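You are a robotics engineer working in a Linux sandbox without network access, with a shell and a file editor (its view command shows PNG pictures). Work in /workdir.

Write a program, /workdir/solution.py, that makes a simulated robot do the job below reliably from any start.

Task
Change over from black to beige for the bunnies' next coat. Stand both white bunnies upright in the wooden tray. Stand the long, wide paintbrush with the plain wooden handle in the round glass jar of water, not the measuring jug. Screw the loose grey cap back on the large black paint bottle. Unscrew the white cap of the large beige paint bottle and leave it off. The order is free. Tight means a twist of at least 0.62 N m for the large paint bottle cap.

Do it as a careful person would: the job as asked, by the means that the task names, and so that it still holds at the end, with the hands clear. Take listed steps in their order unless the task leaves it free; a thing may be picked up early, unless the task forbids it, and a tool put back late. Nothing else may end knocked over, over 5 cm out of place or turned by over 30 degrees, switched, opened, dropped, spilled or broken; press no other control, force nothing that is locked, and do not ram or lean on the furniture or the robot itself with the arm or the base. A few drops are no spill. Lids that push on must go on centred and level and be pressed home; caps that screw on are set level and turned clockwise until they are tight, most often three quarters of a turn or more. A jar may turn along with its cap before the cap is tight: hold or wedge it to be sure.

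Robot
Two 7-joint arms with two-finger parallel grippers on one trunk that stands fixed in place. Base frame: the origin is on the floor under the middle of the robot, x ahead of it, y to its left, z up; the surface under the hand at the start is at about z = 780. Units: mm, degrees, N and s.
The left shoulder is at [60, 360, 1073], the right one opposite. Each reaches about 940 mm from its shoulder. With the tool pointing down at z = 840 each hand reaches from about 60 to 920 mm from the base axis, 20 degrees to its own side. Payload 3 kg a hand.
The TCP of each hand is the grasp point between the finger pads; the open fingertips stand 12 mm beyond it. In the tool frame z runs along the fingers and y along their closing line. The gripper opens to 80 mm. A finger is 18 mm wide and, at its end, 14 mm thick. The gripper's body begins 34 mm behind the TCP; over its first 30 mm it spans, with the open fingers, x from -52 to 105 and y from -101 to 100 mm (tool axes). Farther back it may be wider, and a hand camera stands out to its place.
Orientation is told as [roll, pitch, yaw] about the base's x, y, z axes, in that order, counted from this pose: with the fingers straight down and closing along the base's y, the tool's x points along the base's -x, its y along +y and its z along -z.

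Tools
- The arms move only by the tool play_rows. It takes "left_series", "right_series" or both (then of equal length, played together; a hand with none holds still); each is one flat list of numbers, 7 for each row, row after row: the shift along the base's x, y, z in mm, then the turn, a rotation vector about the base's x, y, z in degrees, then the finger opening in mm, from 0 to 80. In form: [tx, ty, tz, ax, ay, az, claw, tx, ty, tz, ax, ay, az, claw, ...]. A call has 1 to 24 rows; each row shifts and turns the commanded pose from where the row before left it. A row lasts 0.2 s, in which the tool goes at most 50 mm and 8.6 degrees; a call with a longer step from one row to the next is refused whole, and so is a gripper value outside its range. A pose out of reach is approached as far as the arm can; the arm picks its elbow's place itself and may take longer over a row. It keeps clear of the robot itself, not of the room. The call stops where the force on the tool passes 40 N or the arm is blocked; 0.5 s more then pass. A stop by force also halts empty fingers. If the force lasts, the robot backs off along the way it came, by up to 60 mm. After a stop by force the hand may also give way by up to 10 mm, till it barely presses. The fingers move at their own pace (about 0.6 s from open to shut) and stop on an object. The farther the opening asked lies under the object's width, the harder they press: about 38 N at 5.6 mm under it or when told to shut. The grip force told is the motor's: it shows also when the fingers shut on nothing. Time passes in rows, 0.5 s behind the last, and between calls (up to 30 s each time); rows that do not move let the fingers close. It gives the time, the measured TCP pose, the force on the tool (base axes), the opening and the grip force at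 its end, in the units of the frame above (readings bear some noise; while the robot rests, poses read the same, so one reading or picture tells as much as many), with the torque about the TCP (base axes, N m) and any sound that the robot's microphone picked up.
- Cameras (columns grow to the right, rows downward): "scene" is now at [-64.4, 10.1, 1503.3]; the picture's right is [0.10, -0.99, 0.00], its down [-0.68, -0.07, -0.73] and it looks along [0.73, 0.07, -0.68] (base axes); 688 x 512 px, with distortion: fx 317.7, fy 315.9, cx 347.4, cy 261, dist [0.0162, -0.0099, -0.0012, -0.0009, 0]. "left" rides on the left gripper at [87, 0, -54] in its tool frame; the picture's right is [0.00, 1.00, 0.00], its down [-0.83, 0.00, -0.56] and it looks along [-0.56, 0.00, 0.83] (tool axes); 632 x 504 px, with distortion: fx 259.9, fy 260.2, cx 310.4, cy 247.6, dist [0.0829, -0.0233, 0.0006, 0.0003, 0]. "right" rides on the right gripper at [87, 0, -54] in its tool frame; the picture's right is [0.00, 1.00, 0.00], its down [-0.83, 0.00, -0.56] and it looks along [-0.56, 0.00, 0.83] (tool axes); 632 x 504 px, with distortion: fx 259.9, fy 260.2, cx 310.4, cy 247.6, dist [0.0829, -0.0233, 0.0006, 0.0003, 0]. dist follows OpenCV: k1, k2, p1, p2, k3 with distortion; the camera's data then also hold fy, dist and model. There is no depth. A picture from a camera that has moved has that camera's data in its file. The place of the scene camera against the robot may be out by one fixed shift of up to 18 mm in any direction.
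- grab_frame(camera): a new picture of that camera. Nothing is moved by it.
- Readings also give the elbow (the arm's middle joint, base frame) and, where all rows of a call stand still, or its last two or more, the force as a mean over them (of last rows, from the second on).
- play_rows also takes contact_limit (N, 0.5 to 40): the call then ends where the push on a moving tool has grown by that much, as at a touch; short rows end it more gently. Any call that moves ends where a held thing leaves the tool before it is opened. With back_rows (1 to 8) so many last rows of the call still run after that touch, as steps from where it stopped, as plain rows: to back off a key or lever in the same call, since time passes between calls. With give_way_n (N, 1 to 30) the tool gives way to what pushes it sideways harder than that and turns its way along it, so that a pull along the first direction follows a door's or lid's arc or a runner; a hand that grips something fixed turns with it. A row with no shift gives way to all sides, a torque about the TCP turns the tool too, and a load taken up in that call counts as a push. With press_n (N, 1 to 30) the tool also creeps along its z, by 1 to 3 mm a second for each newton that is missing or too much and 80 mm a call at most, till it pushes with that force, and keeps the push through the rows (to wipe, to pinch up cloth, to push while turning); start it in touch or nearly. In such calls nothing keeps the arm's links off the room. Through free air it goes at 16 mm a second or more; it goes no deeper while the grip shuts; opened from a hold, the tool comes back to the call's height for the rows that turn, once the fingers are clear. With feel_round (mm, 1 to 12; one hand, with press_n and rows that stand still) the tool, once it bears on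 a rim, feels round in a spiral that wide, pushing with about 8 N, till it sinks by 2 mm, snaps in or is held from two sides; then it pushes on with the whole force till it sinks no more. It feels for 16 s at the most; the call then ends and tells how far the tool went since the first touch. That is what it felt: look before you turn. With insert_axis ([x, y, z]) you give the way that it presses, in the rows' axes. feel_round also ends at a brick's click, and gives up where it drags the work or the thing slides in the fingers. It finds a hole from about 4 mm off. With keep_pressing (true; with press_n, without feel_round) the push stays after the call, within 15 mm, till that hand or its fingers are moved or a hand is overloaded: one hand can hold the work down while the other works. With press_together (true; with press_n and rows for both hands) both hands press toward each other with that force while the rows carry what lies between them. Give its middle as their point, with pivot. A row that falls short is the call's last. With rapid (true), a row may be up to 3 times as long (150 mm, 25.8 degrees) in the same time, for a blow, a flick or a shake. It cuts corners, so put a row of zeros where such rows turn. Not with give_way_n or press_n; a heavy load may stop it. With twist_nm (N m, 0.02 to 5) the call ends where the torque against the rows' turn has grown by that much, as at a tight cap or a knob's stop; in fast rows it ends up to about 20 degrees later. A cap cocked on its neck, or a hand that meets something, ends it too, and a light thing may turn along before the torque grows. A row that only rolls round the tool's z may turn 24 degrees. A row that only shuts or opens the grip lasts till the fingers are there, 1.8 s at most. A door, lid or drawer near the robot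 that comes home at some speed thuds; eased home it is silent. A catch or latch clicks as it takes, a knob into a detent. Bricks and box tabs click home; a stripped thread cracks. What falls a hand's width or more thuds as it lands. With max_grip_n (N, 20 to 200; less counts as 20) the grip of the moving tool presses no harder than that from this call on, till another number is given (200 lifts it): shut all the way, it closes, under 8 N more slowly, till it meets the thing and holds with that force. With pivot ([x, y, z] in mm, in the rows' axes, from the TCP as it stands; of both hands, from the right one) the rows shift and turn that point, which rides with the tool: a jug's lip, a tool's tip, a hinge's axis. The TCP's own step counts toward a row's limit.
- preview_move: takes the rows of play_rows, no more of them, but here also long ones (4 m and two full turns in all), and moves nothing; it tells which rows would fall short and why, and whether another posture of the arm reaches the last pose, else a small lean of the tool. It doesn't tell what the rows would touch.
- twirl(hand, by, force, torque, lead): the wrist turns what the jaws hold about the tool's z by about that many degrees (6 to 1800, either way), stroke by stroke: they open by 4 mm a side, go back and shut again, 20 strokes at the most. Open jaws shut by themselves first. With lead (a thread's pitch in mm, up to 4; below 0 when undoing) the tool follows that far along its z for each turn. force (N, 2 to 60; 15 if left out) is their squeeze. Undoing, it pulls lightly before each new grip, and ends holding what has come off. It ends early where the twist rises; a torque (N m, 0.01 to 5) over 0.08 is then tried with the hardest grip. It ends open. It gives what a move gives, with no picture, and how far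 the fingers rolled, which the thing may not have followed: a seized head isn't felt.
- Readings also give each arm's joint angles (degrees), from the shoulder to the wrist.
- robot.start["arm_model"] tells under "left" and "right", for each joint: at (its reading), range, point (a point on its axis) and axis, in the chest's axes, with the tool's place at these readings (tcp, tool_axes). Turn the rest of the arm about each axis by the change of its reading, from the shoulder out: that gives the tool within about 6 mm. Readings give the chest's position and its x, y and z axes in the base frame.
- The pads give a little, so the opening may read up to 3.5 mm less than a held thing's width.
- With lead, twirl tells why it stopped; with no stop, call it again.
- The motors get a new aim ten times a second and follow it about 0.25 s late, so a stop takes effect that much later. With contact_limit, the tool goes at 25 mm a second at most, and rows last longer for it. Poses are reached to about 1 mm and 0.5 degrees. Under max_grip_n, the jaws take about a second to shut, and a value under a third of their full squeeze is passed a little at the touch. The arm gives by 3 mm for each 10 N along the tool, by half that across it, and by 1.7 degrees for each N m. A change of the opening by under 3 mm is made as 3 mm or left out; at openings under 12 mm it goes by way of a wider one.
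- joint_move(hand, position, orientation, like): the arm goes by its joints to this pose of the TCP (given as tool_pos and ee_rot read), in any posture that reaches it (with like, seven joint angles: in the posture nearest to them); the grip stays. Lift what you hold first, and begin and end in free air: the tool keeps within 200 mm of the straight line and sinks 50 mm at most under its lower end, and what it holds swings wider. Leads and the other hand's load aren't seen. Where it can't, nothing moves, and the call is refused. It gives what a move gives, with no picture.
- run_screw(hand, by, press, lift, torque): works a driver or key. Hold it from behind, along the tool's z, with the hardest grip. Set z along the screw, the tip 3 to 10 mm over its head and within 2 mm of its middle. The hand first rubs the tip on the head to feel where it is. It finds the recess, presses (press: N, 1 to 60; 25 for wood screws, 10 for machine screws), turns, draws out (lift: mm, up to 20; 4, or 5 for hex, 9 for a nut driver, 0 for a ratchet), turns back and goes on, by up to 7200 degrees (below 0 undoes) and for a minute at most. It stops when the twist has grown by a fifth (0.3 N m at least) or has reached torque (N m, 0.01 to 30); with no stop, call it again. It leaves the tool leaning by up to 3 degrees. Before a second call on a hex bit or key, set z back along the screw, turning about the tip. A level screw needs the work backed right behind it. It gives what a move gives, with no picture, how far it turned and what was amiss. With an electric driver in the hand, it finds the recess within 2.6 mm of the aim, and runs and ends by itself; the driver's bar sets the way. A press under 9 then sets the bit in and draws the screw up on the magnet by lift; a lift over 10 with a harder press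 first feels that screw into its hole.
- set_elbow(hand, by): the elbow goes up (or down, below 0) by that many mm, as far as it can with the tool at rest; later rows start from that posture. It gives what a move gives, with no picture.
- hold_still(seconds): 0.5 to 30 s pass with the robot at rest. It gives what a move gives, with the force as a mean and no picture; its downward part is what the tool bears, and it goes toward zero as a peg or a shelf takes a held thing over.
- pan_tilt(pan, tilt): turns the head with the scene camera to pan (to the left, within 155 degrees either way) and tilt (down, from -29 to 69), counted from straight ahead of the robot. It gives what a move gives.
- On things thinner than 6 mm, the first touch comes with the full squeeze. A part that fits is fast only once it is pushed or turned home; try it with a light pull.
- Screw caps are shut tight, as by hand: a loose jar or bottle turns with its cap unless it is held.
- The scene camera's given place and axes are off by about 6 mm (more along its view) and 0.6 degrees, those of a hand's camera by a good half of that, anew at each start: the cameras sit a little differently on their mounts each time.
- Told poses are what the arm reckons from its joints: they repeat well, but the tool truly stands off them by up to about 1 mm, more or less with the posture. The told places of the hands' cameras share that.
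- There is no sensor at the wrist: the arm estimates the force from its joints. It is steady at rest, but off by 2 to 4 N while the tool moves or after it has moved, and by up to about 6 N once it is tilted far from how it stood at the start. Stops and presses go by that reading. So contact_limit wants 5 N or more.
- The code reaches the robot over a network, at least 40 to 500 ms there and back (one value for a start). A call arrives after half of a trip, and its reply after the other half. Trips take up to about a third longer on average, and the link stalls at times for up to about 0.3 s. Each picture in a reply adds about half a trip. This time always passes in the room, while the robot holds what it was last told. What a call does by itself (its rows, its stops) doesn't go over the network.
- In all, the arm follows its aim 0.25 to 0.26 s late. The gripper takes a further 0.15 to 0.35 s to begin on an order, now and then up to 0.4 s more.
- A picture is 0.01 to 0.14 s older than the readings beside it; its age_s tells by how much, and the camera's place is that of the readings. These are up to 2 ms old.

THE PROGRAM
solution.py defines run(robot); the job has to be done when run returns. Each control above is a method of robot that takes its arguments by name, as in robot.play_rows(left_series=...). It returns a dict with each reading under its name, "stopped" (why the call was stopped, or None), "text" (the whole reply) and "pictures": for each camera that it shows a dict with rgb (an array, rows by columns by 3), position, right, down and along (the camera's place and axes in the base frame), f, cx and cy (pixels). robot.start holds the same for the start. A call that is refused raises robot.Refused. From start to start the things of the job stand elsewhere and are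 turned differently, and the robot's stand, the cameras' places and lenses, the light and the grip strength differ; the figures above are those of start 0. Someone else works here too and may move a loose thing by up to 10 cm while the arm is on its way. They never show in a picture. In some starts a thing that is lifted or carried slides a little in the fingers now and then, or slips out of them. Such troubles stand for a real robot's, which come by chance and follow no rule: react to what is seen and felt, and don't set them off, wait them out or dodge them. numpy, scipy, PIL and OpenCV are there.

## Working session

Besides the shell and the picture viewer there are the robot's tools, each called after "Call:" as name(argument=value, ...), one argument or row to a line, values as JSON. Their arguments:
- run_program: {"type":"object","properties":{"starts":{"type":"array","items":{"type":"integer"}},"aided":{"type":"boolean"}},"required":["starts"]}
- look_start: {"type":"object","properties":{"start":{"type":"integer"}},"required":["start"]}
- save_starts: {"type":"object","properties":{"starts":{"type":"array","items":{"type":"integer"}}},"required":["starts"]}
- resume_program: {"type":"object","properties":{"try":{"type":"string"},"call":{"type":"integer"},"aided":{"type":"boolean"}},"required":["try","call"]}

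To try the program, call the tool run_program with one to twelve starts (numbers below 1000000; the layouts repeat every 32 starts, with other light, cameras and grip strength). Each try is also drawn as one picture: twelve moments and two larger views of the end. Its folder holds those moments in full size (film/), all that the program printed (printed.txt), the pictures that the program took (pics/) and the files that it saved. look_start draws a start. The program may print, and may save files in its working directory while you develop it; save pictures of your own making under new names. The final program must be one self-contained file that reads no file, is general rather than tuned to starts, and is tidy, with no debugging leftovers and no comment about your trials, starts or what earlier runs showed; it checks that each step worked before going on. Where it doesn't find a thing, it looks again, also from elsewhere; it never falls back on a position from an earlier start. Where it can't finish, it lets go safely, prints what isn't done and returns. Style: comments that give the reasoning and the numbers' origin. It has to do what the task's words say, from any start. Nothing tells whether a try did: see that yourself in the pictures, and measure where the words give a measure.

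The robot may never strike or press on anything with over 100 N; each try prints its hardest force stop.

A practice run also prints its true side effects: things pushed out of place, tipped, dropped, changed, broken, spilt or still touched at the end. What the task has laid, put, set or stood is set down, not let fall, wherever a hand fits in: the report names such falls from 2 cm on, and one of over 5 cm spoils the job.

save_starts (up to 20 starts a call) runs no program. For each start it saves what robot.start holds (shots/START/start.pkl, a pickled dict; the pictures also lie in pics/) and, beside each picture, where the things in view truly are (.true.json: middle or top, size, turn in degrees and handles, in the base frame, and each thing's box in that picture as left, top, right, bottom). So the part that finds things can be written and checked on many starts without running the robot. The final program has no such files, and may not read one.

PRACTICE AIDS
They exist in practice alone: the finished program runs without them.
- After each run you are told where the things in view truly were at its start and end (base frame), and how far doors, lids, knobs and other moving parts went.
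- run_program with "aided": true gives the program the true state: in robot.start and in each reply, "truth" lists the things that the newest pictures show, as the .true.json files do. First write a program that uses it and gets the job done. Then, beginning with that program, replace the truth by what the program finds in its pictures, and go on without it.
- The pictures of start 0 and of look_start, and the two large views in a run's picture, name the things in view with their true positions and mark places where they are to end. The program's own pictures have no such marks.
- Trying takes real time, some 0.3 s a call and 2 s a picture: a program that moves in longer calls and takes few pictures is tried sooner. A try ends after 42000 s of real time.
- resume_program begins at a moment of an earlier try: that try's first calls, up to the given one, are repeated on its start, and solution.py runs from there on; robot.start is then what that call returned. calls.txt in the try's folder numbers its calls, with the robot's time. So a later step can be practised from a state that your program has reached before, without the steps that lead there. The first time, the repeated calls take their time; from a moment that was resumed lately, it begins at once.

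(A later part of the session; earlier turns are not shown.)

```bash
cd /workdir; cat > summ.py <<'E'
import json,pickle,numpy as np
for s in range(32):
    th={}
    for c in ['scene','left','right']:
        for t in json.load(open(f'shots/{s}/pics/000_{c}.true.json'))['things']:
            if 'centre' in t: th[(t['name'],tuple(t['centre']))]=t
    st=pickle.load(open(f'shots/{s}/start.pkl','rb'))
    print('==',s,st['left_tool_pos'],st['right_tool_pos'],st['left_ee_rot'],st['right_ee_rot'],st['head pan, tilt'],st['chest position'])
    for (n,c),t in sorted(th.items()):
        if any(k in n for k in ['bunny','tray','brush','jar','large']): print('   ',n,c,t.get('size'),t.get('yaw'),t.get('tilt'))
E
python3 summ.py
```

```text
== 0 [517.0, 172.1, 1124.2] [510.5, -325.2, 1181.4] [0.0, 0.0, 0.0] [0.0, 0.0, 0.0] [5.8, 43.2] [-0.1, 0.0, 1072.9]
    bunny figurine (591.0, 127.0, 810.0) [58.0, 37.0, 59.0] 90.0 0
    bunny figurine (650.0, 68.0, 810.0) [58.0, 37.0, 59.0] 91.0 0
    large paint bottle (380.0, -10.0, 851.0) [50.0, 50.0, 143.0] -90.0 0
    large paint bottle (577.0, -98.0, 851.0) [50.0, 50.0, 143.0] -112.0 0
    large paint bottle cap (380.0, -10.0, 919.0) [51.0, 51.0, 24.0] -90.0 0
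    large paint bottle cap (420.0, -200.0, 792.0) [51.0, 51.0, 24.0] -90.0 0
    rinse jar (400.0, -360.0, 828.0) [80.0, 80.0, 96.0] -90.0 0
    wide flat paintbrush (535.0, -306.0, 785.0) [259.0, 15.0, 13.0] 82.0 1
    wooden tray (360.0, 300.0, 791.0) [300.0, 150.0, 22.0] -90.0 0
== 1 [619.2, 164.2, 1176.4] [504.0, -251.4, 1104.0] [0.0, 0.1, 0.0] [0.0, 0.0, 0.1] [5.7, 50.8] [0.1, 0.0, 1073.2]
    bunny figurine (654.0, 47.0, 810.0) [58.0, 37.0, 59.0] 16.0 0
    bunny figurine (656.0, 128.0, 810.0) [58.0, 37.0, 59.0] -143.0 0
    large paint bottle (338.0, 22.0, 851.0) [50.0, 50.0, 143.0] -73.0 0
    large paint bottle (627.0, -148.0, 851.0) [50.0, 50.0, 143.0] -112.0 0
    large paint bottle cap (338.0, 22.0, 919.0) [51.0, 51.0, 24.0] -73.0 0
    large paint bottle cap (470.0, -250.0, 792.0) [51.0, 51.0, 24.0] -90.0 0
    rinse jar (333.0, -252.0, 828.0) [80.0, 80.0, 96.0] 144.0 0
    wide flat paintbrush (585.0, -356.0, 785.0) [259.0, 15.0, 13.0] 82.0 1
== 2 [387.5, 361.4, 1165.5] [521.3, -29.7, 1173.4] [0.0, -0.1, 0.1] [0.0, 0.0, -0.1] [12.8, 53.8] [-0.1, -0.1, 1073.0]
    bunny figurine (568.0, 249.0, 810.0) [58.0, 37.0, 59.0] -151.0 0
    bunny figurine (621.0, 352.0, 810.0) [58.0, 37.0, 59.0] 143.0 0
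    large paint bottle (459.0, 253.0, 851.0) [50.0, 50.0, 143.0] 132.0 0
    large paint bottle (577.0, 52.0, 851.0) [50.0, 50.0, 143.0] -112.0 0
    large paint bottle cap (420.0, -50.0, 792.0) [51.0, 51.0, 24.0] -90.0 0
    large paint bottle cap (459.0, 253.0, 919.0) [51.0, 51.0, 24.0] 132.0 0
    rinse jar (430.0, -345.0, 828.0) [80.0, 80.0, 96.0] 29.0 0
    wide flat paintbrush (535.0, -156.0, 785.0) [259.0, 15.0, 13.0] 82.0 1
== 3 [516.4, 130.7, 1172.9] [571.8, -392.5, 1167.1] [0.0, 0.0, 0.0] [0.0, -0.1, 0.0] [-5.7, 48.1] [0.1, 0.0, 1073.0]
    bunny figurine (590.0, 157.0, 810.0) [58.0, 37.0, 59.0] 5.0 0
    bunny figurine (667.0, -1.0, 810.0) [58.0, 37.0, 59.0] -15.0 1
    fine paintbrush (753.0, -579.0, 862.0) [179.0, 6.0, 5.0] 153.0 59
    large paint bottle (449.0, 28.0, 851.0) [50.0, 50.0, 143.0] 144.0 0
    large paint bottle (577.0, -98.0, 851.0) [50.0, 50.0, 143.0] -112.0 0
    large paint bottle cap (449.0, 28.0, 919.0) [51.0, 51.0, 24.0] 144.0 0
    medium flat paintbrush (789.0, -566.0, 875.0) [209.0, 11.0, 9.0] 23.0 65
    rinse jar (415.0, -467.0, 828.0) [80.0, 80.0, 96.0] -95.0 0
    wide flat paintbrush (535.0, -306.0, 785.0) [259.0, 15.0, 13.0] 82.0 1
== 4 [595.6, 212.5, 1129.1] [554.9, -248.6, 1162.0] [0.0, 0.0, 0.0] [0.0, 0.0, 0.0] [-4.4, 41.1] [0.0, 0.0, 1073.0]
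    bunny figurine (677.0, 251.0, 810.0) [58.0, 37.0, 59.0] -164.0 0
    bunny figurine (721.0, 110.0, 810.0) [58.0, 37.0, 59.0] -62.0 0
    large paint bottle (415.0, -143.0, 851.0) [50.0, 50.0, 143.0] -141.0 0
    large paint bottle (727.0, -48.0, 851.0) [50.0, 50.0, 143.0] -113.0 0
    large paint bottle cap (415.0, -143.0, 919.0) [51.0, 51.0, 24.0] -141.0 0
    large paint bottle cap (570.0, -150.0, 792.0) [51.0, 51.0, 24.0] -90.0 0
    rinse jar (546.0, -267.0, 828.0) [80.0, 80.0, 96.0] 15.0 0
    wide flat paintbrush (685.0, -256.0, 785.0) [259.0, 15.0, 13.0] 82.0 1
    wooden tray (500.0, 294.0, 791.0) [300.0, 150.0, 22.0] -75.0 0
== 5 [594.8, 298.7, 1142.3] [631.6, -200.5, 1107.4] [0.0, 0.1, 0.1] [0.0, 0.0, 0.0] [13.9, 50.5] [0.1, 0.1, 1072.9]
    bunny figurine (517.0, 263.0, 810.0) [58.0, 37.0, 59.0] -72.0 0
    bunny figurine (672.0, 135.0, 792.0) [58.0, 37.0, 59.0] -52.0 103
    large paint bottle (298.0, -11.0, 851.0) [50.0, 50.0, 143.0] 110.0 0
    large paint bottle (577.0, -48.0, 851.0) [50.0, 50.0, 143.0] -113.0 0
    large paint bottle cap (420.0, -150.0, 792.0) [51.0, 51.0, 24.0] -90.0 0
    rinse jar (302.0, -138.0, 828.0) [80.0, 80.0, 96.0] -124.0 0
    wide flat paintbrush (535.0, -256.0, 785.0) [259.0, 15.0, 13.0] 82.0 1
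== 6 [503.7, 216.9, 1161.4] [618.2, -247.4, 1125.6] [0.1, 0.0, 0.0] [0.0, 0.0, 0.0] [2.6, 55.7] [0.1, 0.1, 1072.9]
    bunny figurine (691.0, 177.0, 810.0) [58.0, 37.0, 59.0] 90.0 0
    bunny figurine (750.0, 118.0, 810.0) [58.0, 37.0, 59.0] 91.0 0
    large paint bottle (480.0, 40.0, 851.0) [50.0, 50.0, 143.0] -90.0 0
    large paint bottle (677.0, -48.0, 851.0) [50.0, 50.0, 143.0] -113.0 0
    large paint bottle cap (480.0, 40.0, 919.0) [51.0, 51.0, 24.0] -90.0 0
    large paint bottle cap (520.0, -150.0, 792.0) [51.0, 51.0, 24.0] -90.0 0
    rinse jar (500.0, -310.0, 828.0) [80.0, 80.0, 96.0] -90.0 0
    wide flat paintbrush (635.0, -256.0, 785.0) [259.0, 15.0, 13.0] 82.0 1
    wooden tray (460.0, 350.0, 791.0) [300.0, 150.0, 22.0] -90.0 0
== 7 [413.3, 313.0, 1094.8] [604.7, -152.6, 1159.3] [0.0, 0.0, 0.0] [0.0, 0.0, 0.0] [10.8, 50.6] [-0.1, -0.2, 1073.2]
    bunny figurine (612.0, 322.0, 810.0) [58.0, 37.0, 59.0] -88.0 0
    bunny figurine (712.0, 242.0, 810.0) [58.0, 37.0, 59.0] 126.0 0
    large paint bottle (508.0, 96.0, 851.0) [50.0, 50.0, 143.0] 62.0 0
    large paint bottle (627.0, 52.0, 851.0) [50.0, 50.0, 143.0] -113.0 0
    large paint bottle cap (470.0, -50.0, 792.0) [51.0, 51.0, 24.0] -90.0 0
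    large paint bottle cap (508.0, 96.0, 919.0) [51.0, 51.0, 24.0] 62.0 0
    rinse jar (329.0, -145.0, 828.0) [80.0, 80.0, 96.0] -171.0 0
    wide flat paintbrush (585.0, -156.0, 785.0) [259.0, 15.0, 13.0] 82.0 1
    wooden tray (430.0, 326.0, 791.0) [300.0, 150.0, 22.0] 84.0 0
== 8 [611.5, 164.1, 1151.3] [509.2, -365.5, 1117.7] [0.0, 0.0, 0.0] [0.0, 0.0, -0.1] [-3.4, 53.3] [-0.2, 0.1, 1072.9]
    bunny figurine (572.0, 118.0, 810.0) [58.0, 37.0, 59.0] -178.0 0
    bunny figurine (600.0, 54.0, 810.0) [58.0, 37.0, 59.0] 11.0 0
    large paint bottle (332.0, -181.0, 851.0) [50.0, 50.0, 143.0] -104.0 0
    large paint bottle (627.0, -98.0, 851.0) [50.0, 50.0, 143.0] -112.0 0
    large paint bottle cap (332.0, -181.0, 919.0) [51.0, 51.0, 24.0] -104.0 0
    large paint bottle cap (470.0, -200.0, 792.0) [51.0, 51.0, 24.0] -90.0 0
    rinse jar (409.0, -366.0, 828.0) [80.0, 80.0, 96.0] 109.0 0
    wide flat paintbrush (585.0, -306.0, 785.0) [259.0, 15.0, 13.0] 82.0 1
== 9 [593.7, 224.3, 1184.4] [520.6, -234.4, 1089.7] [0.0, 0.0, 0.0] [0.0, 0.0, 0.0] [-4.4, 46.2] [-0.0, -0.0, 1073.0]
    bunny figurine (634.0, 241.0, 810.0) [58.0, 37.0, 59.0] 64.0 0
    bunny figurine (665.0, 153.0, 810.0) [58.0, 37.0, 59.0] -60.0 0
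    large paint bottle (421.0, -74.0, 851.0) [50.0, 50.0, 143.0] 135.0 0
    large paint bottle (677.0, -48.0, 851.0) [50.0, 50.0, 143.0] -113.0 0
    large paint bottle cap (421.0, -74.0, 919.0) [51.0, 51.0, 24.0] 135.0 0
    large paint bottle cap (520.0, -150.0, 792.0) [51.0, 51.0, 24.0] -90.0 0
    rinse jar (396.0, -517.0, 828.0) [80.0, 80.0, 96.0] 65.0 0
    wide flat paintbrush (635.0, -256.0, 785.0) [259.0, 15.0, 13.0] 82.0 1
    wooden tray (420.0, 331.0, 791.0) [300.0, 150.0, 22.0] -108.0 0
== 10 [538.0, 133.2, 1109.2] [483.4, -238.6, 1120.6] [0.0, 0.0, 0.0] [0.0, 0.0, 0.0] [-10.9, 59.5] [0.2, 0.2, 1072.9]
    bunny figurine (634.0, 17.0, 810.0) [58.0, 37.0, 59.0] 128.0 0
    bunny figurine (688.0, 184.0, 810.0) [58.0, 37.0, 59.0] 151.0 1
    large paint bottle (463.0, 118.0, 851.0) [50.0, 50.0, 143.0] 31.0 0
    large paint bottle (627.0, -148.0, 851.0) [50.0, 50.0, 143.0] -112.0 0
    large paint bottle cap (463.0, 118.0, 919.0) [51.0, 51.0, 24.0] 30.0 0
    large paint bottle cap (470.0, -250.0, 792.0) [51.0, 51.0, 24.0] -90.0 0
    rinse jar (325.0, -542.0, 828.0) [80.0, 80.0, 96.0] -164.0 0
    wide flat paintbrush (585.0, -356.0, 785.0) [259.0, 15.0, 13.0] 82.0 1
    wooden tray (334.0, 212.0, 791.0) [300.0, 150.0, 22.0] -91.0 0
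== 11 [522.4, 269.4, 1134.3] [583.9, -214.7, 1119.2] [0.0, 0.0, 0.0] [-0.1, -0.1, -0.1] [15.1, 38.7] [-0.1, 0.1, 1073.0]
    bunny figurine (736.0, 132.0, 810.0) [58.0, 37.0, 59.0] -7.0 0
    bunny figurine (840.0, 209.0, 810.0) [58.0, 37.0, 59.0] 27.0 0
    large paint bottle (513.0, -27.0, 851.0) [50.0, 50.0, 143.0] 28.0 0
    large paint bottle (727.0, 2.0, 851.0) [50.0, 50.0, 143.0] -113.0 0
    large paint bottle cap (513.0, -27.0, 919.0) [51.0, 51.0, 24.0] 28.0 0
    large paint bottle cap (570.0, -100.0, 792.0) [51.0, 51.0, 24.0] -90.0 0
    rinse jar (566.0, -193.0, 828.0) [80.0, 80.0, 96.0] -97.0 0
    wide flat paintbrush (685.0, -206.0, 785.0) [259.0, 15.0, 13.0] 82.0 1
== 12 [558.3, 131.6, 1156.9] [518.0, -424.9, 1105.8] [0.0, 0.0, 0.0] [0.0, 0.0, 0.0] [2.7, 45.3] [-0.1, 0.2, 1073.0]
    bunny figurine (538.0, 136.0, 810.0) [58.0, 37.0, 59.0] -173.0 0
    bunny figurine (584.0, -27.0, 810.0) [58.0, 37.0, 59.0] 32.0 0
    fine paintbrush (753.0, -629.0, 862.0) [179.0, 6.0, 5.0] 153.0 59
    large paint bottle (334.0, -19.0, 851.0) [50.0, 50.0, 143.0] 103.0 0
    large paint bottle (577.0, -148.0, 851.0) [50.0, 50.0, 143.0] -112.0 0
    large paint bottle cap (334.0, -19.0, 919.0) [51.0, 51.0, 24.0] 103.0 0
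    large paint bottle cap (420.0, -250.0, 792.0) [51.0, 51.0, 24.0] -90.0 0
    rinse jar (362.0, -442.0, 828.0) [80.0, 80.0, 96.0] -91.0 0
    wide flat paintbrush (535.0, -356.0, 785.0) [259.0, 15.0, 13.0] 82.0 1
== 13 [567.1, 255.6, 1146.3] [655.0, -231.5, 1124.1] [0.0, 0.0, 0.0] [0.0, 0.0, 0.0] [9.9, 47.5] [0.1, -0.1, 1073.1]
    bunny figurine (599.0, 133.0, 810.0) [58.0, 37.0, 59.0] -153.0 0
    bunny figurine (701.0, 228.0, 810.0) [58.0, 37.0, 59.0] 145.0 0
    large paint bottle (516.0, 126.0, 851.0) [50.0, 50.0, 143.0] 108.0 0
    large paint bottle (627.0, -48.0, 851.0) [50.0, 50.0, 143.0] -113.0 0
    large paint bottle cap (470.0, -150.0, 792.0) [51.0, 51.0, 24.0] -90.0 0
    large paint bottle cap (516.0, 126.0, 919.0) [51.0, 51.0, 24.0] 108.0 0
    rinse jar (351.0, -361.0, 828.0) [80.0, 80.0, 96.0] 75.0 0
    wide flat paintbrush (585.0, -256.0, 785.0) [259.0, 15.0, 13.0] 82.0 1
== 14 [591.5, 232.8, 1113.0] [486.6, -218.1, 1188.6] [0.0, 0.0, 0.0] [0.2, 0.2, 0.0] [-3.8, 49.5] [0.2, 0.0, 1072.9]
    bunny figurine (616.0, 109.0, 810.0) [58.0, 37.0, 59.0] 73.0 1
    bunny figurine (759.0, -44.0, 810.0) [58.0, 37.0, 59.0] -170.0 1
    large paint bottle (378.0, 106.0, 851.0) [50.0, 50.0, 143.0] -92.0 0
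    large paint bottle (677.0, -98.0, 851.0) [50.0, 50.0, 143.0] -113.0 0
    large paint bottle cap (378.0, 106.0, 919.0) [51.0, 51.0, 24.0] -92.0 0
    large paint bottle cap (520.0, -200.0, 792.0) [51.0, 51.0, 24.0] -90.0 0
    rinse jar (369.0, -545.0, 828.0) [80.0, 80.0, 96.0] 83.0 0
    wide flat paintbrush (635.0, -306.0, 785.0) [259.0, 15.0, 13.0] 82.0 1
    wooden tray (417.0, 373.0, 791.0) [300.0, 150.0, 22.0] -90.0 0
== 15 [583.1, 165.8, 1131.2] [598.8, -345.1, 1104.1] [0.0, 0.0, 0.0] [0.0, -0.1, 0.0] [-1.7, 43.1] [0.2, -0.0, 1073.0]
    bunny figurine (640.0, 105.0, 810.0) [58.0, 37.0, 59.0] 6.0 0
    bunny figurine (657.0, 196.0, 810.0) [58.0, 37.0, 59.0] -3.0 0
    large paint bottle (546.0, -105.0, 851.0) [50.0, 50.0, 143.0] -85.0 0
    large paint bottle (677.0, -98.0, 851.0) [50.0, 50.0, 143.0] -113.0 0
    large paint bottle cap (520.0, -200.0, 792.0) [51.0, 51.0, 24.0] -90.0 0
    large paint bottle cap (546.0, -105.0, 919.0) [51.0, 51.0, 24.0] -85.0 0
    rinse jar (492.0, -502.0, 828.0) [80.0, 80.0, 96.0] 121.0 0
    wide flat paintbrush (635.0, -306.0, 785.0) [259.0, 15.0, 13.0] 82.0 1
== 16 [514.7, 338.4, 1092.8] [634.8, -104.9, 1170.1] [-0.1, -0.2, 0.2] [0.1, 0.1, 0.0] [9.6, 51.1] [0.1, 0.1, 1073.0]
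    bunny figurine (582.0, 264.0, 810.0) [58.0, 37.0, 59.0] 61.0 0
    bunny figurine (668.0, 131.0, 810.0) [58.0, 37.0, 59.0] 29.0 0
    large paint bottle (430.0, 286.0, 851.0) [50.0, 50.0, 143.0] 131.0 0
    large paint bottle (627.0, 52.0, 851.0) [50.0, 50.0, 143.0] -113.0 0
    large paint bottle cap (430.0, 286.0, 919.0) [51.0, 51.0, 24.0] 131.0 0
    large paint bottle cap (470.0, -50.0, 792.0) [51.0, 51.0, 24.0] -90.0 0
    rinse jar (366.0, -306.0, 828.0) [80.0, 80.0, 96.0] 14.0 0
    wide flat paintbrush (585.0, -156.0, 785.0) [259.0, 15.0, 13.0] 82.0 1
== 17 [420.7, 574.1, 1123.2] [517.8, -412.8, 1136.5] [0.0, 0.1, 0.1] [0.0, 0.1, 0.0] [-0.9, 49.7] [0.1, 0.1, 1073.0]
    bunny figurine (715.0, 65.0, 810.0) [58.0, 37.0, 59.0] 25.0 0
    bunny figurine (774.0, -61.0, 810.0) [58.0, 37.0, 59.0] -53.0 0
    large paint bottle (490.0, -113.0, 851.0) [50.0, 50.0, 143.0] -176.0 0
    large paint bottle (677.0, -148.0, 851.0) [50.0, 50.0, 143.0] -112.0 0
    large paint bottle cap (490.0, -113.0, 919.0) [51.0, 51.0, 24.0] -177.0 0
    large paint bottle cap (520.0, -250.0, 792.0) [51.0, 51.0, 24.0] -90.0 0
    rinse jar (394.0, -307.0, 828.0) [80.0, 80.0, 96.0] 11.0 0
    wide flat paintbrush (635.0, -356.0, 785.0) [259.0, 15.0, 13.0] 82.0 1
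== 18 [334.2, 36.8, 1145.2] [462.3, -254.0, 1193.1] [-0.1, 0.0, 0.1] [0.0, 0.1, 0.1] [-10.3, 50.3] [0.0, -0.1, 1073.0]
    bunny figurine (630.0, 7.0, 810.0) [58.0, 37.0, 59.0] 134.0 0
    bunny figurine (693.0, 149.0, 810.0) [58.0, 37.0, 59.0] 1.0 0
    large paint bottle (335.0, 11.0, 851.0) [50.0, 50.0, 143.0] -142.0 0
    large paint bottle (577.0, -148.0, 851.0) [50.0, 50.0, 143.0] -112.0 0
    large paint bottle cap (335.0, 11.0, 919.0) [51.0, 51.0, 24.0] -142.0 0
    large paint bottle cap (420.0, -250.0, 792.0) [51.0, 51.0, 24.0] -90.0 0
    rinse jar (331.0, -589.0, 828.0) [80.0, 80.0, 96.0] -90.0 0
    wide flat paintbrush (535.0, -356.0, 785.0) [259.0, 15.0, 13.0] 82.0 1
== 19 [539.1, 148.6, 1122.4] [529.8, -378.1, 1176.4] [0.0, 0.0, -0.1] [0.0, 0.0, 0.0] [-3.7, 50.1] [0.3, 0.1, 1072.9]
    bunny figurine (694.0, 157.0, 810.0) [58.0, 37.0, 59.0] 84.0 0
    bunny figurine (754.0, 29.0, 810.0) [58.0, 37.0, 59.0] 36.0 0
    large paint bottle (373.0, -140.0, 851.0) [50.0, 50.0, 143.0] 51.0 0
    large paint bottle (677.0, -98.0, 851.0) [50.0, 50.0, 143.0] -112.0 0
    large paint bottle cap (373.0, -140.0, 919.0) [51.0, 51.0, 24.0] 51.0 0
    large paint bottle cap (520.0, -200.0, 792.0) [51.0, 51.0, 24.0] -90.0 0
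    rinse jar (390.0, -394.0, 828.0) [80.0, 80.0, 96.0] -160.0 0
    wide flat paintbrush (635.0, -306.0, 785.0) [259.0, 15.0, 13.0] 82.0 1
    wooden tray (401.0, 260.0, 791.0) [300.0, 150.0, 22.0] -105.0 0
== 20 [664.6, 114.7, 1129.7] [512.4, -378.1, 1154.4] [0.0, 0.0, 0.0] [0.0, 0.0, 0.0] [-6.7, 48.3] [-0.1, -0.1, 1073.0]
    bunny figurine (609.0, 139.0, 810.0) [58.0, 37.0, 59.0] -125.0 1
    bunny figurine (767.0, 132.0, 810.0) [58.0, 37.0, 59.0] 39.0 0
    large paint bottle (385.0, -171.0, 851.0) [50.0, 50.0, 143.0] 1.0 0
    large paint bottle (677.0, -98.0, 851.0) [50.0, 50.0, 143.0] -112.0 0
    large paint bottle cap (385.0, -171.0, 919.0) [51.0, 51.0, 24.0] 1.0 0
    large paint bottle cap (520.0, -200.0, 792.0) [51.0, 51.0, 24.0] -90.0 0
    rinse jar (486.0, -480.0, 828.0) [80.0, 80.0, 96.0] -101.0 0
    wide flat paintbrush (635.0, -306.0, 785.0) [259.0, 15.0, 13.0] 82.0 1
== 21 [602.3, 229.7, 1123.2] [599.9, -216.7, 1130.5] [0.0, 0.0, 0.0] [0.0, 0.0, 0.0] [0.3, 42.3] [-0.2, -0.2, 1073.0]
    bunny figurine (567.0, 294.0, 810.0) [58.0, 37.0, 59.0] -177.0 0
    bunny figurine (675.0, 100.0, 810.0) [58.0, 37.0, 59.0] -29.0 0
    large paint bottle (515.0, 26.0, 851.0) [50.0, 50.0, 143.0] 63.0 0
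    large paint bottle (627.0, 2.0, 851.0) [50.0, 50.0, 143.0] -113.0 0
    large paint bottle cap (470.0, -100.0, 792.0) [51.0, 51.0, 24.0] -90.0 0
    large paint bottle cap (515.0, 26.0, 919.0) [51.0, 51.0, 24.0] 63.0 0
    rinse jar (416.0, -464.0, 828.0) [80.0, 80.0, 96.0] 106.0 0
    wide flat paintbrush (585.0, -206.0, 785.0) [259.0, 15.0, 13.0] 82.0 1
    wooden tray (434.0, 291.0, 791.0) [300.0, 150.0, 22.0] -90.0 0
== 22 [602.1, 346.1, 1105.1] [566.2, -163.6, 1185.2] [-0.4, -0.1, 0.4] [0.0, 0.0, 0.0] [23.1, 40.1] [-0.1, 0.0, 1073.0]
    bunny figurine (691.0, 277.0, 810.0) [58.0, 37.0, 59.0] 90.0 0
    bunny figurine (750.0, 218.0, 810.0) [58.0, 37.0, 59.0] 91.0 0
    large paint bottle (480.0, 140.0, 851.0) [50.0, 50.0, 143.0] -90.0 0
    large paint bottle (677.0, 52.0, 851.0) [50.0, 50.0, 143.0] -113.0 0
    large paint bottle cap (480.0, 140.0, 919.0) [51.0, 51.0, 24.0] -90.0 0
    large paint bottle cap (520.0, -50.0, 792.0) [51.0, 51.0, 24.0] -90.0 0
    rinse jar (500.0, -210.0, 828.0) [80.0, 80.0, 96.0] -90.0 0
    wide flat paintbrush (635.0, -156.0, 785.0) [259.0, 15.0, 13.0] 82.0 1
    wooden tray (460.0, 450.0, 791.0) [300.0, 150.0, 22.0] -90.0 0
== 23 [515.1, 88.1, 1153.2] [493.7, -240.3, 1175.5] [0.1, -0.1, 0.1] [0.0, 0.0, 0.0] [-3.5, 54.9] [0.0, 0.0, 1073.0]
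    bunny figurine (510.0, 167.0, 810.0) [58.0, 37.0, 59.0] 47.0 1
    bunny figurine (623.0, 82.0, 810.0) [58.0, 37.0, 59.0] 108.0 0
    large paint bottle (376.0, -72.0, 851.0) [50.0, 50.0, 143.0] -49.0 0
    large paint bottle (577.0, -98.0, 851.0) [50.0, 50.0, 143.0] -113.0 0
    large paint bottle cap (376.0, -72.0, 919.0) [51.0, 51.0, 24.0] -49.0 0
    large paint bottle cap (420.0, -200.0, 792.0) [51.0, 51.0, 24.0] -90.0 0
    rinse jar (345.0, -420.0, 828.0) [80.0, 80.0, 96.0] 143.0 0
    wide flat paintbrush (535.0, -306.0, 785.0) [259.0, 15.0, 13.0] 82.0 1
== 24 [615.1, 195.2, 1136.7] [461.1, -287.1, 1190.3] [0.0, 0.1, -0.1] [0.0, 0.0, 0.0] [1.2, 53.6] [-0.1, 0.1, 1073.1]
    bunny figurine (700.0, 174.0, 810.0) [58.0, 37.0, 59.0] 17.0 0
    bunny figurine (817.0, 202.0, 810.0) [58.0, 37.0, 59.0] -38.0 0
    large paint bottle (455.0, -87.0, 851.0) [50.0, 50.0, 143.0] -6.0 0
    large paint bottle (727.0, -98.0, 851.0) [50.0, 50.0, 143.0] -112.0 0
    large paint bottle cap (455.0, -87.0, 919.0) [51.0, 51.0, 24.0] -6.0 0
    large paint bottle cap (570.0, -200.0, 792.0) [51.0, 51.0, 24.0] -90.0 0
    rinse jar (413.0, -314.0, 828.0) [80.0, 80.0, 96.0] -158.0 0
    wide flat paintbrush (685.0, -306.0, 785.0) [259.0, 15.0, 13.0] 82.0 1
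    wooden tray (476.0, 263.0, 791.0) [300.0, 150.0, 22.0] -76.0 0
== 25 [332.3, 47.8, 1174.9] [523.9, -395.0, 1115.1] [-0.1, 0.1, 0.0] [0.0, 0.1, 0.0] [-3.1, 48.8] [0.1, 0.0, 1072.9]
    bunny figurine (691.0, 77.0, 810.0) [58.0, 37.0, 59.0] 90.0 0
    bunny figurine (750.0, 18.0, 810.0) [58.0, 37.0, 59.0] 91.0 0
    large paint bottle (480.0, -60.0, 851.0) [50.0, 50.0, 143.0] -90.0 0
    large paint bottle (677.0, -148.0, 851.0) [50.0, 50.0, 143.0] -112.0 0
    large paint bottle cap (480.0, -60.0, 919.0) [51.0, 51.0, 24.0] -90.0 0
    large paint bottle cap (520.0, -250.0, 792.0) [51.0, 51.0, 24.0] -90.0 0
    rinse jar (500.0, -410.0, 828.0) [80.0, 80.0, 96.0] -90.0 0
    wide flat paintbrush (635.0, -356.0, 785.0) [259.0, 15.0, 13.0] 82.0 1
== 26 [559.5, 248.5, 1186.5] [540.4, -246.1, 1120.2] [0.0, 0.0, 0.0] [0.0, 0.0, 0.0] [-7.0, 47.4] [0.1, -0.0, 1073.1]
    bunny figurine (644.0, 95.0, 810.0) [58.0, 37.0, 59.0] 99.0 1
    bunny figurine (707.0, 236.0, 810.0) [58.0, 37.0, 59.0] 48.0 0
    fine paintbrush (753.0, -479.0, 862.0) [179.0, 6.0, 5.0] 153.0 59
    large paint bottle (258.0, -121.0, 851.0) [50.0, 50.0, 143.0] -123.0 0
    large paint bottle (577.0, 2.0, 851.0) [50.0, 50.0, 143.0] -113.0 0
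    large paint bottle cap (258.0, -121.0, 919.0) [51.0, 51.0, 24.0] -123.0 0
    large paint bottle cap (420.0, -100.0, 792.0) [51.0, 51.0, 24.0] -90.0 0
    rinse jar (369.0, -355.0, 828.0) [80.0, 80.0, 96.0] -34.0 0
    wide flat paintbrush (535.0, -206.0, 785.0) [259.0, 15.0, 13.0] 82.0 1
== 27 [637.0, 239.4, 1137.8] [609.3, -268.9, 1162.9] [-0.1, 0.0, 0.0] [0.0, 0.1, -0.1] [-4.6, 51.7] [0.2, 0.1, 1072.9]
    bunny figurine (690.0, 220.0, 810.0) [58.0, 37.0, 59.0] -49.0 1
    bunny figurine (771.0, 207.0, 810.0) [58.0, 37.0, 59.0] -79.0 0
    large paint bottle (539.0, -38.0, 851.0) [50.0, 50.0, 143.0] -98.0 0
    large paint bottle (727.0, -98.0, 851.0) [50.0, 50.0, 143.0] -113.0 0
    large paint bottle cap (539.0, -38.0, 919.0) [51.0, 51.0, 24.0] -98.0 0
    large paint bottle cap (570.0, -200.0, 792.0) [51.0, 51.0, 24.0] -90.0 0
    rinse jar (570.0, -530.0, 828.0) [80.0, 80.0, 96.0] -117.0 0
    wide flat paintbrush (685.0, -306.0, 785.0) [259.0, 15.0, 13.0] 82.0 1
    wooden tray (474.0, 298.0, 791.0) [300.0, 150.0, 22.0] 83.0 0
== 28 [530.5, 238.8, 1110.6] [588.6, -185.1, 1097.0] [0.0, 0.0, 0.0] [0.0, 0.0, 0.0] [13.2, 54.6] [-0.0, -0.1, 1072.9]
    bunny figurine (584.0, 205.0, 810.0) [58.0, 37.0, 59.0] 2.0 0
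    bunny figurine (709.0, 56.0, 810.0) [58.0, 37.0, 59.0] 81.0 0
    large paint bottle (353.0, 99.0, 851.0) [50.0, 50.0, 143.0] -37.0 0
    large paint bottle (577.0, -48.0, 851.0) [50.0, 50.0, 143.0] -113.0 0
    large paint bottle cap (353.0, 99.0, 919.0) [51.0, 51.0, 24.0] -37.0 0
    large paint bottle cap (420.0, -150.0, 792.0) [51.0, 51.0, 24.0] -90.0 0
    rinse jar (260.0, -130.0, 828.0) [80.0, 80.0, 96.0] -148.0 0
    wide flat paintbrush (535.0, -256.0, 785.0) [259.0, 15.0, 13.0] 82.0 1
== 29 [676.2, 147.1, 1097.8] [521.1, -374.4, 1116.9] [0.0, 0.0, -0.1] [-0.1, 0.0, 0.1] [-16.4, 60.3] [0.0, -0.1, 1073.1]
    bunny figurine (558.0, 208.0, 810.0) [58.0, 37.0, 59.0] 172.0 0
    bunny figurine (728.0, 118.0, 810.0) [58.0, 37.0, 59.0] -11.0 0
    fine paintbrush (753.0, -579.0, 862.0) [179.0, 6.0, 5.0] 153.0 59
    large paint bottle (309.0, -95.0, 851.0) [50.0, 50.0, 143.0] 95.0 0
    large paint bottle (577.0, -98.0, 851.0) [50.0, 50.0, 143.0] -112.0 0
    large paint bottle cap (420.0, -200.0, 792.0) [51.0, 51.0, 24.0] -90.0 0
    rinse jar (279.0, -541.0, 828.0) [80.0, 80.0, 96.0] 70.0 0
    wide flat paintbrush (535.0, -306.0, 785.0) [259.0, 15.0, 13.0] 82.0 1
== 30 [593.6, 348.6, 1109.6] [564.7, -189.2, 1177.9] [0.0, 0.0, 0.0] [0.0, 0.0, 0.0] [15.2, 45.9] [-0.1, 0.1, 1073.0]
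    bunny figurine (721.0, 179.0, 810.0) [58.0, 37.0, 59.0] -61.0 0
    bunny figurine (801.0, 220.0, 810.0) [58.0, 37.0, 59.0] -17.0 0
    large paint bottle (571.0, 127.0, 851.0) [50.0, 50.0, 143.0] -21.0 0
    large paint bottle (677.0, 2.0, 851.0) [50.0, 50.0, 143.0] -113.0 0
    large paint bottle cap (520.0, -100.0, 792.0) [51.0, 51.0, 24.0] -90.0 0
    large paint bottle cap (571.0, 127.0, 919.0) [51.0, 51.0, 24.0] -21.0 0
    rinse jar (501.0, -198.0, 828.0) [80.0, 80.0, 96.0] 85.0 0
    wide flat paintbrush (635.0, -206.0, 785.0) [259.0, 15.0, 13.0] 82.0 1
    wooden tray (440.0, 445.0, 791.0) [300.0, 150.0, 22.0] 125.0 0
== 31 [562.3, 208.7, 1172.6] [588.4, -210.9, 1129.3] [0.0, 0.0, 0.0] [0.0, 0.0, 0.0] [15.6, 41.9] [-0.0, 0.0, 1072.8]
    bunny figurine (793.0, 299.0, 810.0) [58.0, 37.0, 59.0] -3.0 0
    bunny figurine (822.0, 149.0, 810.0) [58.0, 37.0, 59.0] 69.0 0
    large paint bottle (454.0, 28.0, 851.0) [50.0, 50.0, 143.0] 115.0 0
    large paint bottle (677.0, 2.0, 851.0) [50.0, 50.0, 143.0] -113.0 0
    large paint bottle cap (454.0, 28.0, 919.0) [51.0, 51.0, 24.0] 115.0 0
    large paint bottle cap (520.0, -100.0, 792.0) [51.0, 51.0, 24.0] -90.0 0
    rinse jar (526.0, -299.0, 828.0) [80.0, 80.0, 96.0] 134.0 0
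    wide flat paintbrush (635.0, -206.0, 785.0) [259.0, 15.0, 13.0] 82.0 1
    wooden tray (434.0, 333.0, 791.0) [300.0, 150.0, 22.0] 126.0 0
```

```bash
cd /workdir; mkdir -p v; cat > mont.py <<'E'
import sys,cv2,numpy as np
def mont(files,out,cols=2,scale=1.0,labels=None,crop=None):
    ims=[]
    for i,f in enumerate(files):
        im=cv2.imread(f) if isinstance(f,str) else f
        if crop: im=im[crop[1]:crop[3],crop[0]:crop[2]]
        im=cv2.resize(im,None,fx=scale,fy=scale,interpolation=cv2.INTER_CUBIC if scale>1 else cv2.INTER_AREA)
        if labels: cv2.putText(im,str(labels[i]),(5,20),0,0.7,(0,0,255),2)
        ims.append(im)
    h=max(i.shape[0] for i in ims);w=max(i.shape[1] for i in ims)
    rows=(len(ims)+cols-1)//cols
    M=np.zeros((rows*h,cols*w,3),np.uint8)
    for i,im in enumerate(ims):
        M[i//cols*h:i//cols*h+im.shape[0],i%cols*w:i%cols*w+im.shape[1]]=im
    cv2.imwrite(out,M)
E
python3 -c "
from mont import *
for k in range(4):
    r=range(k*8+1,k*8+9) if k<3 else range(24,32)
    mont([f'shots/{s}/pics/000_scene.png' for s in r][:6],f'v/m{k}.png',cols=3,labels=list(r))
"
python3 - <<'E'
import json
for s in range(32):
    for c in ['scene','left']:
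        for t in json.load(open(f'/workdir/shots/{s}/pics/000_{c}.true.json'))['things']:
            if 'tray' in t['name'] and c=='scene': print(s,t)
names=set()
for s in range(32):
    for c in ['scene','left','right']:
        for t in json.load(open(f'/workdir/shots/{s}/pics/000_{c}.true.json'))['things']: names.add(t['name'])
print(names)
E
```

```text
0 {'name': 'wooden tray', 'top': [360.0, 300.0, 785.0], 'size': [276.0, 126.0], 'yaw': -90.0}
0 {'name': 'wooden tray', 'centre': [360.0, 300.0, 791.0], 'size': [300.0, 150.0, 22.0], 'yaw': -90.0, 'tilt': 0, 'foot_top_z': [780.0, 802.0], 'box': [175, 311, 310, 376]}
1 {'name': 'wooden tray', 'top': [386.0, 260.0, 785.0], 'size': [276.0, 126.0], 'yaw': -121.0}
2 {'name': 'wooden tray', 'top': [385.0, 612.0, 785.0], 'size': [276.0, 126.0], 'yaw': -83.0}
3 {'name': 'wooden tray', 'top': [397.0, 268.0, 785.0], 'size': [276.0, 126.0], 'yaw': -82.0}
4 {'name': 'wooden tray', 'top': [500.0, 294.0, 785.0], 'size': [276.0, 126.0], 'yaw': -75.0}
4 {'name': 'wooden tray', 'centre': [500.0, 294.0, 791.0], 'size': [300.0, 150.0, 22.0], 'yaw': -75.0, 'tilt': 0, 'foot_top_z': [780.0, 802.0], 'box': [171, 294, 283, 364]}
5 {'name': 'wooden tray', 'top': [339.0, 423.0, 785.0], 'size': [276.0, 126.0], 'yaw': 103.0}
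6 {'name': 'wooden tray', 'top': [460.0, 350.0, 785.0], 'size': [276.0, 126.0], 'yaw': -90.0}
6 {'name': 'wooden tray', 'centre': [460.0, 350.0, 791.0], 'size': [300.0, 150.0, 22.0], 'yaw': -90.0, 'tilt': 0, 'foot_top_z': [780.0, 802.0], 'box': [189, 218, 295, 261]}
7 {'name': 'wooden tray', 'top': [430.0, 326.0, 785.0], 'size': [276.0, 126.0], 'yaw': 84.0}
7 {'name': 'wooden tray', 'centre': [430.0, 326.0, 791.0], 'size': [300.0, 150.0, 22.0], 'yaw': 84.0, 'tilt': 0, 'foot_top_z': [780.0, 802.0], 'box': [229, 240, 333, 298]}
8 {'name': 'wooden tray', 'top': [384.0, 193.0, 785.0], 'size': [276.0, 126.0], 'yaw': 68.0}
9 {'name': 'wooden tray', 'top': [420.0, 331.0, 785.0], 'size': [276.0, 126.0], 'yaw': -108.0}
9 {'name': 'wooden tray', 'centre': [420.0, 331.0, 791.0], 'size': [300.0, 150.0, 22.0], 'yaw': -108.0, 'tilt': 0, 'foot_top_z': [780.0, 802.0], 'box': [103, 291, 259, 374]}
10 {'name': 'wooden tray', 'top': [334.0, 212.0, 785.0], 'size': [276.0, 126.0], 'yaw': -91.0}
10 {'name': 'wooden tray', 'centre': [334.0, 212.0, 791.0], 'size': [300.0, 150.0, 22.0], 'yaw': -91.0, 'tilt': 0, 'foot_top_z': [780.0, 802.0], 'box': [172, 240, 293, 306]}
11 {'name': 'wooden tray', 'top': [497.0, 571.0, 785.0], 'size': [276.0, 126.0], 'yaw': 62.0}
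12 {'name': 'wooden tray', 'top': [327.0, 323.0, 785.0], 'size': [276.0, 126.0], 'yaw': 114.0}
13 {'name': 'wooden tray', 'top': [383.0, 430.0, 785.0], 'size': [276.0, 126.0], 'yaw': -104.0}
14 {'name': 'wooden tray', 'top': [417.0, 373.0, 785.0], 'size': [276.0, 126.0], 'yaw': -90.0}
14 {'name': 'wooden tray', 'centre': [417.0, 373.0, 791.0], 'size': [300.0, 150.0, 22.0], 'yaw': -90.0, 'tilt': 0, 'foot_top_z': [780.0, 802.0], 'box': [139, 266, 262, 318]}
15 {'name': 'wooden tray', 'top': [505.0, 416.0, 785.0], 'size': [276.0, 126.0], 'yaw': -92.0}
16 {'name': 'wooden tray', 'top': [391.0, 665.0, 785.0], 'size': [276.0, 126.0], 'yaw': 101.0}
17 {'name': 'wooden tray', 'top': [436.0, 149.0, 785.0], 'size': [276.0, 126.0], 'yaw': 124.0}
18 {'name': 'wooden tray', 'top': [351.0, 337.0, 785.0], 'size': [276.0, 126.0], 'yaw': -13.0}
19 {'name': 'wooden tray', 'top': [401.0, 260.0, 785.0], 'size': [276.0, 126.0], 'yaw': -105.0}
19 {'name': 'wooden tray', 'centre': [401.0, 260.0, 791.0], 'size': [300.0, 150.0, 22.0], 'yaw': -105.0, 'tilt': 0, 'foot_top_z': [780.0, 802.0], 'box': [140, 276, 291, 355]}
20 {'name': 'wooden tray', 'top': [418.0, 332.0, 785.0], 'size': [276.0, 126.0], 'yaw': 105.0}
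21 {'name': 'wooden tray', 'top': [434.0, 291.0, 785.0], 'size': [276.0, 126.0], 'yaw': -90.0}
21 {'name': 'wooden tray', 'centre': [434.0, 291.0, 791.0], 'size': [300.0, 150.0, 22.0], 'yaw': -90.0, 'tilt': 0, 'foot_top_z': [780.0, 802.0], 'box': [180, 309, 303, 358]}
22 {'name': 'wooden tray', 'top': [460.0, 450.0, 785.0], 'size': [276.0, 126.0], 'yaw': -90.0}
22 {'name': 'wooden tray', 'centre': [460.0, 450.0, 791.0], 'size': [300.0, 150.0, 22.0], 'yaw': -90.0, 'tilt': 0, 'foot_top_z': [780.0, 802.0], 'box': [247, 275, 345, 334]}
23 {'name': 'wooden tray', 'top': [369.0, 371.0, 785.0], 'size': [276.0, 126.0], 'yaw': -172.0}
24 {'name': 'wooden tray', 'top': [476.0, 263.0, 785.0], 'size': [276.0, 126.0], 'yaw': -76.0}
24 {'name': 'wooden tray', 'centre': [476.0, 263.0, 791.0], 'size': [300.0, 150.0, 22.0], 'yaw': -76.0, 'tilt': 0, 'foot_top_z': [780.0, 802.0], 'box': [186, 218, 312, 286]}
25 {'name': 'wooden tray', 'top': [460.0, 250.0, 785.0], 'size': [276.0, 126.0], 'yaw': -90.0}
26 {'name': 'wooden tray', 'top': [345.0, 307.0, 785.0], 'size': [276.0, 126.0], 'yaw': 75.0}
27 {'name': 'wooden tray', 'top': [474.0, 298.0, 785.0], 'size': [276.0, 126.0], 'yaw': 83.0}
27 {'name': 'wooden tray', 'centre': [474.0, 298.0, 791.0], 'size': [300.0, 150.0, 22.0], 'yaw': 83.0, 'tilt': 0, 'foot_top_z': [780.0, 802.0], 'box': [128, 240, 273, 298]}
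28 {'name': 'wooden tray', 'top': [325.0, 307.0, 785.0], 'size': [276.0, 126.0], 'yaw': -86.0}
29 {'name': 'wooden tray', 'top': [341.0, 165.0, 785.0], 'size': [276.0, 126.0], 'yaw': -107.0}
30 {'name': 'wooden tray', 'top': [440.0, 445.0, 785.0], 'size': [276.0, 126.0], 'yaw': 125.0}
30 {'name': 'wooden tray', 'centre': [440.0, 445.0, 791.0], 'size': [300.0, 150.0, 22.0], 'yaw': 125.0, 'tilt': 0, 'foot_top_z': [780.0, 802.0], 'box': [173, 248, 303, 324]}
31 {'name': 'wooden tray', 'top': [434.0, 333.0, 785.0], 'size': [276.0, 126.0], 'yaw': 126.0}
31 {'name': 'wooden tray', 'centre': [434.0, 333.0, 791.0], 'size': [300.0, 150.0, 22.0], 'yaw': 126.0, 'tilt': 0, 'foot_top_z': [780.0, 802.0], 'box': [247, 281, 354, 346]}
{'small paint bottle cap', 'paint cup', 'wide flat paintbrush', 'round wooden base', 'rinse jar', 'craft dryer', 'banding wheel', 'small paint bottle', 'bunny figurine', 'large paint bottle cap', 'wooden tray', 'large paint bottle', 'lower palette sheet', 'banding wheel plate', 'upper palette sheet', 'wooden stir stick', 'medium flat paintbrush', 'fine paintbrush'}
```

View /workdir/v/m0.png

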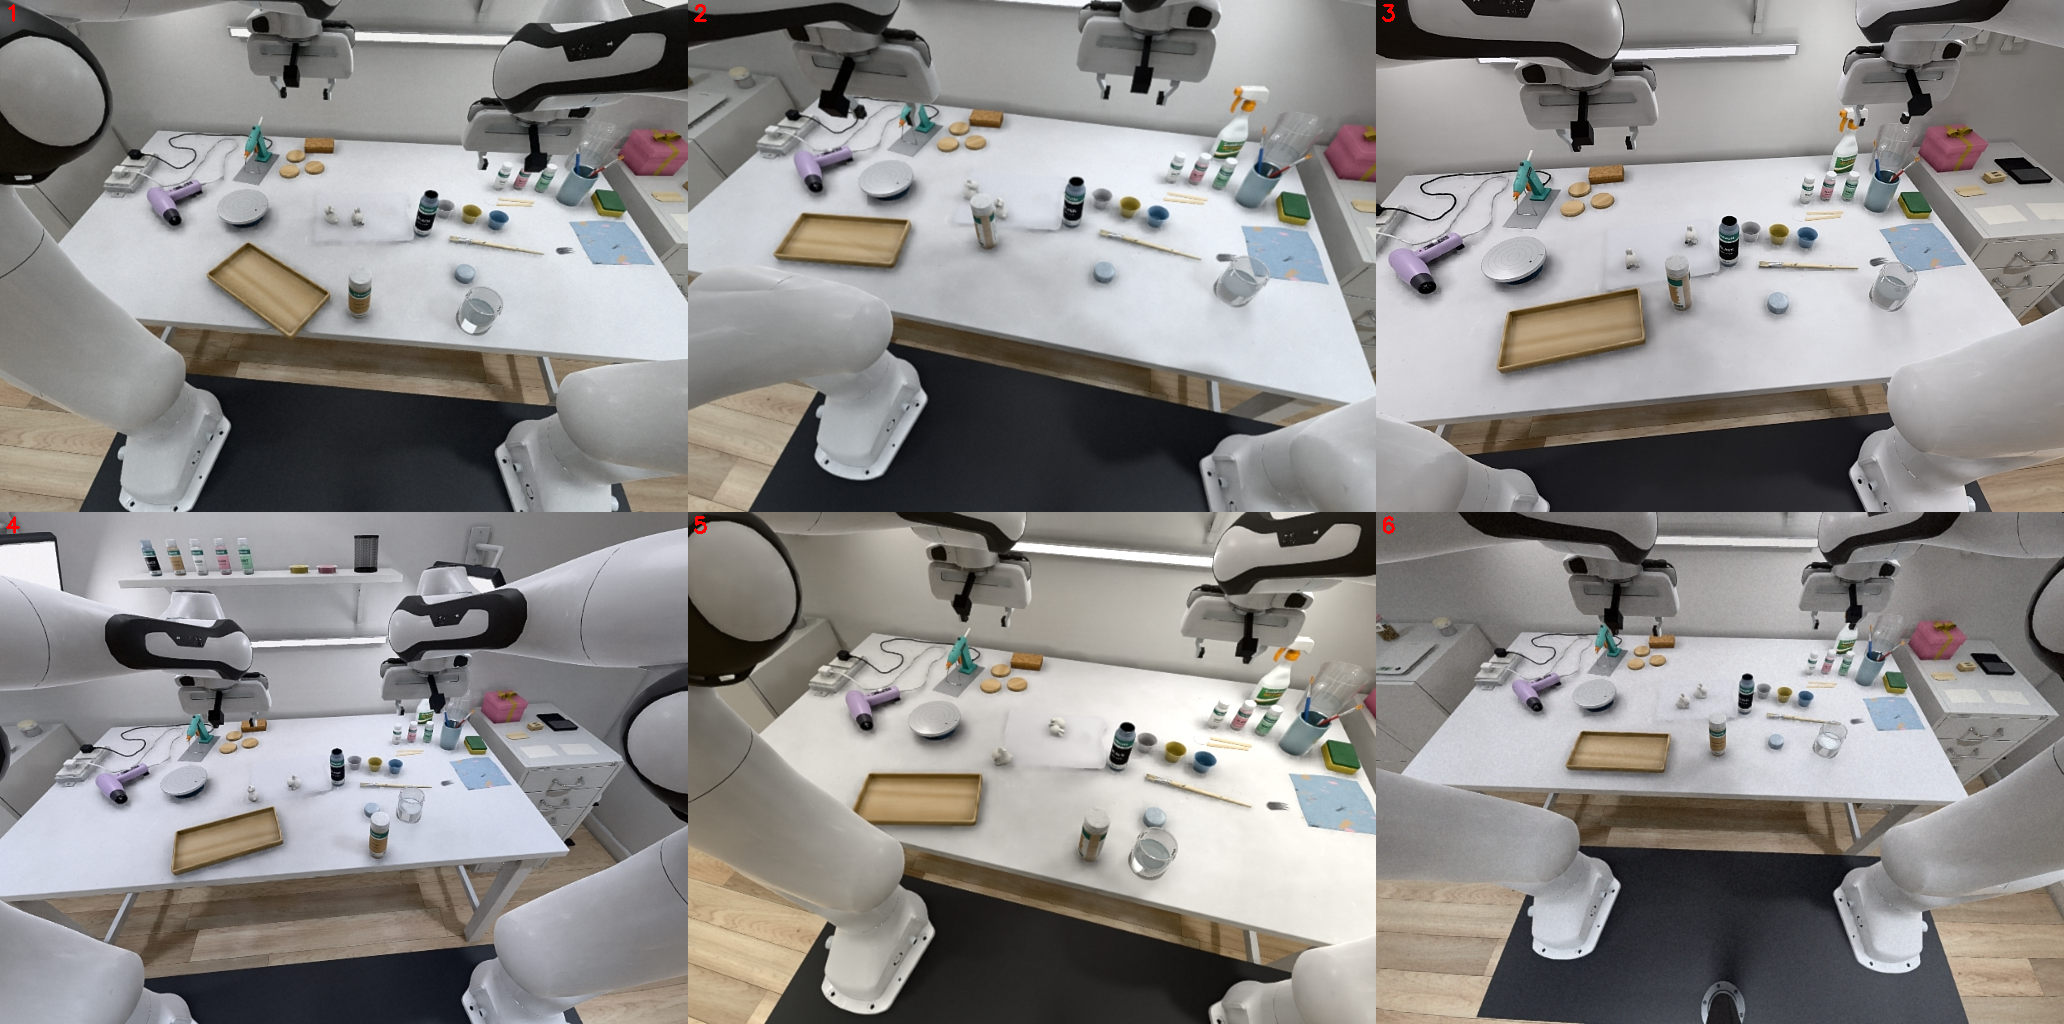

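```bash
cd /workdir; python3 -c "
from mont import *
r=[1,5,11,15,17,21]
mont([f'shots/{s}/pics/000_left.png' for s in r],f'v/m0.png',cols=3,labels=list(r))
mont([f'shots/{s}/pics/000_right.png' for s in r],f'v/m1.png',cols=3,labels=list(r))
"
```

```text
(no output)
```

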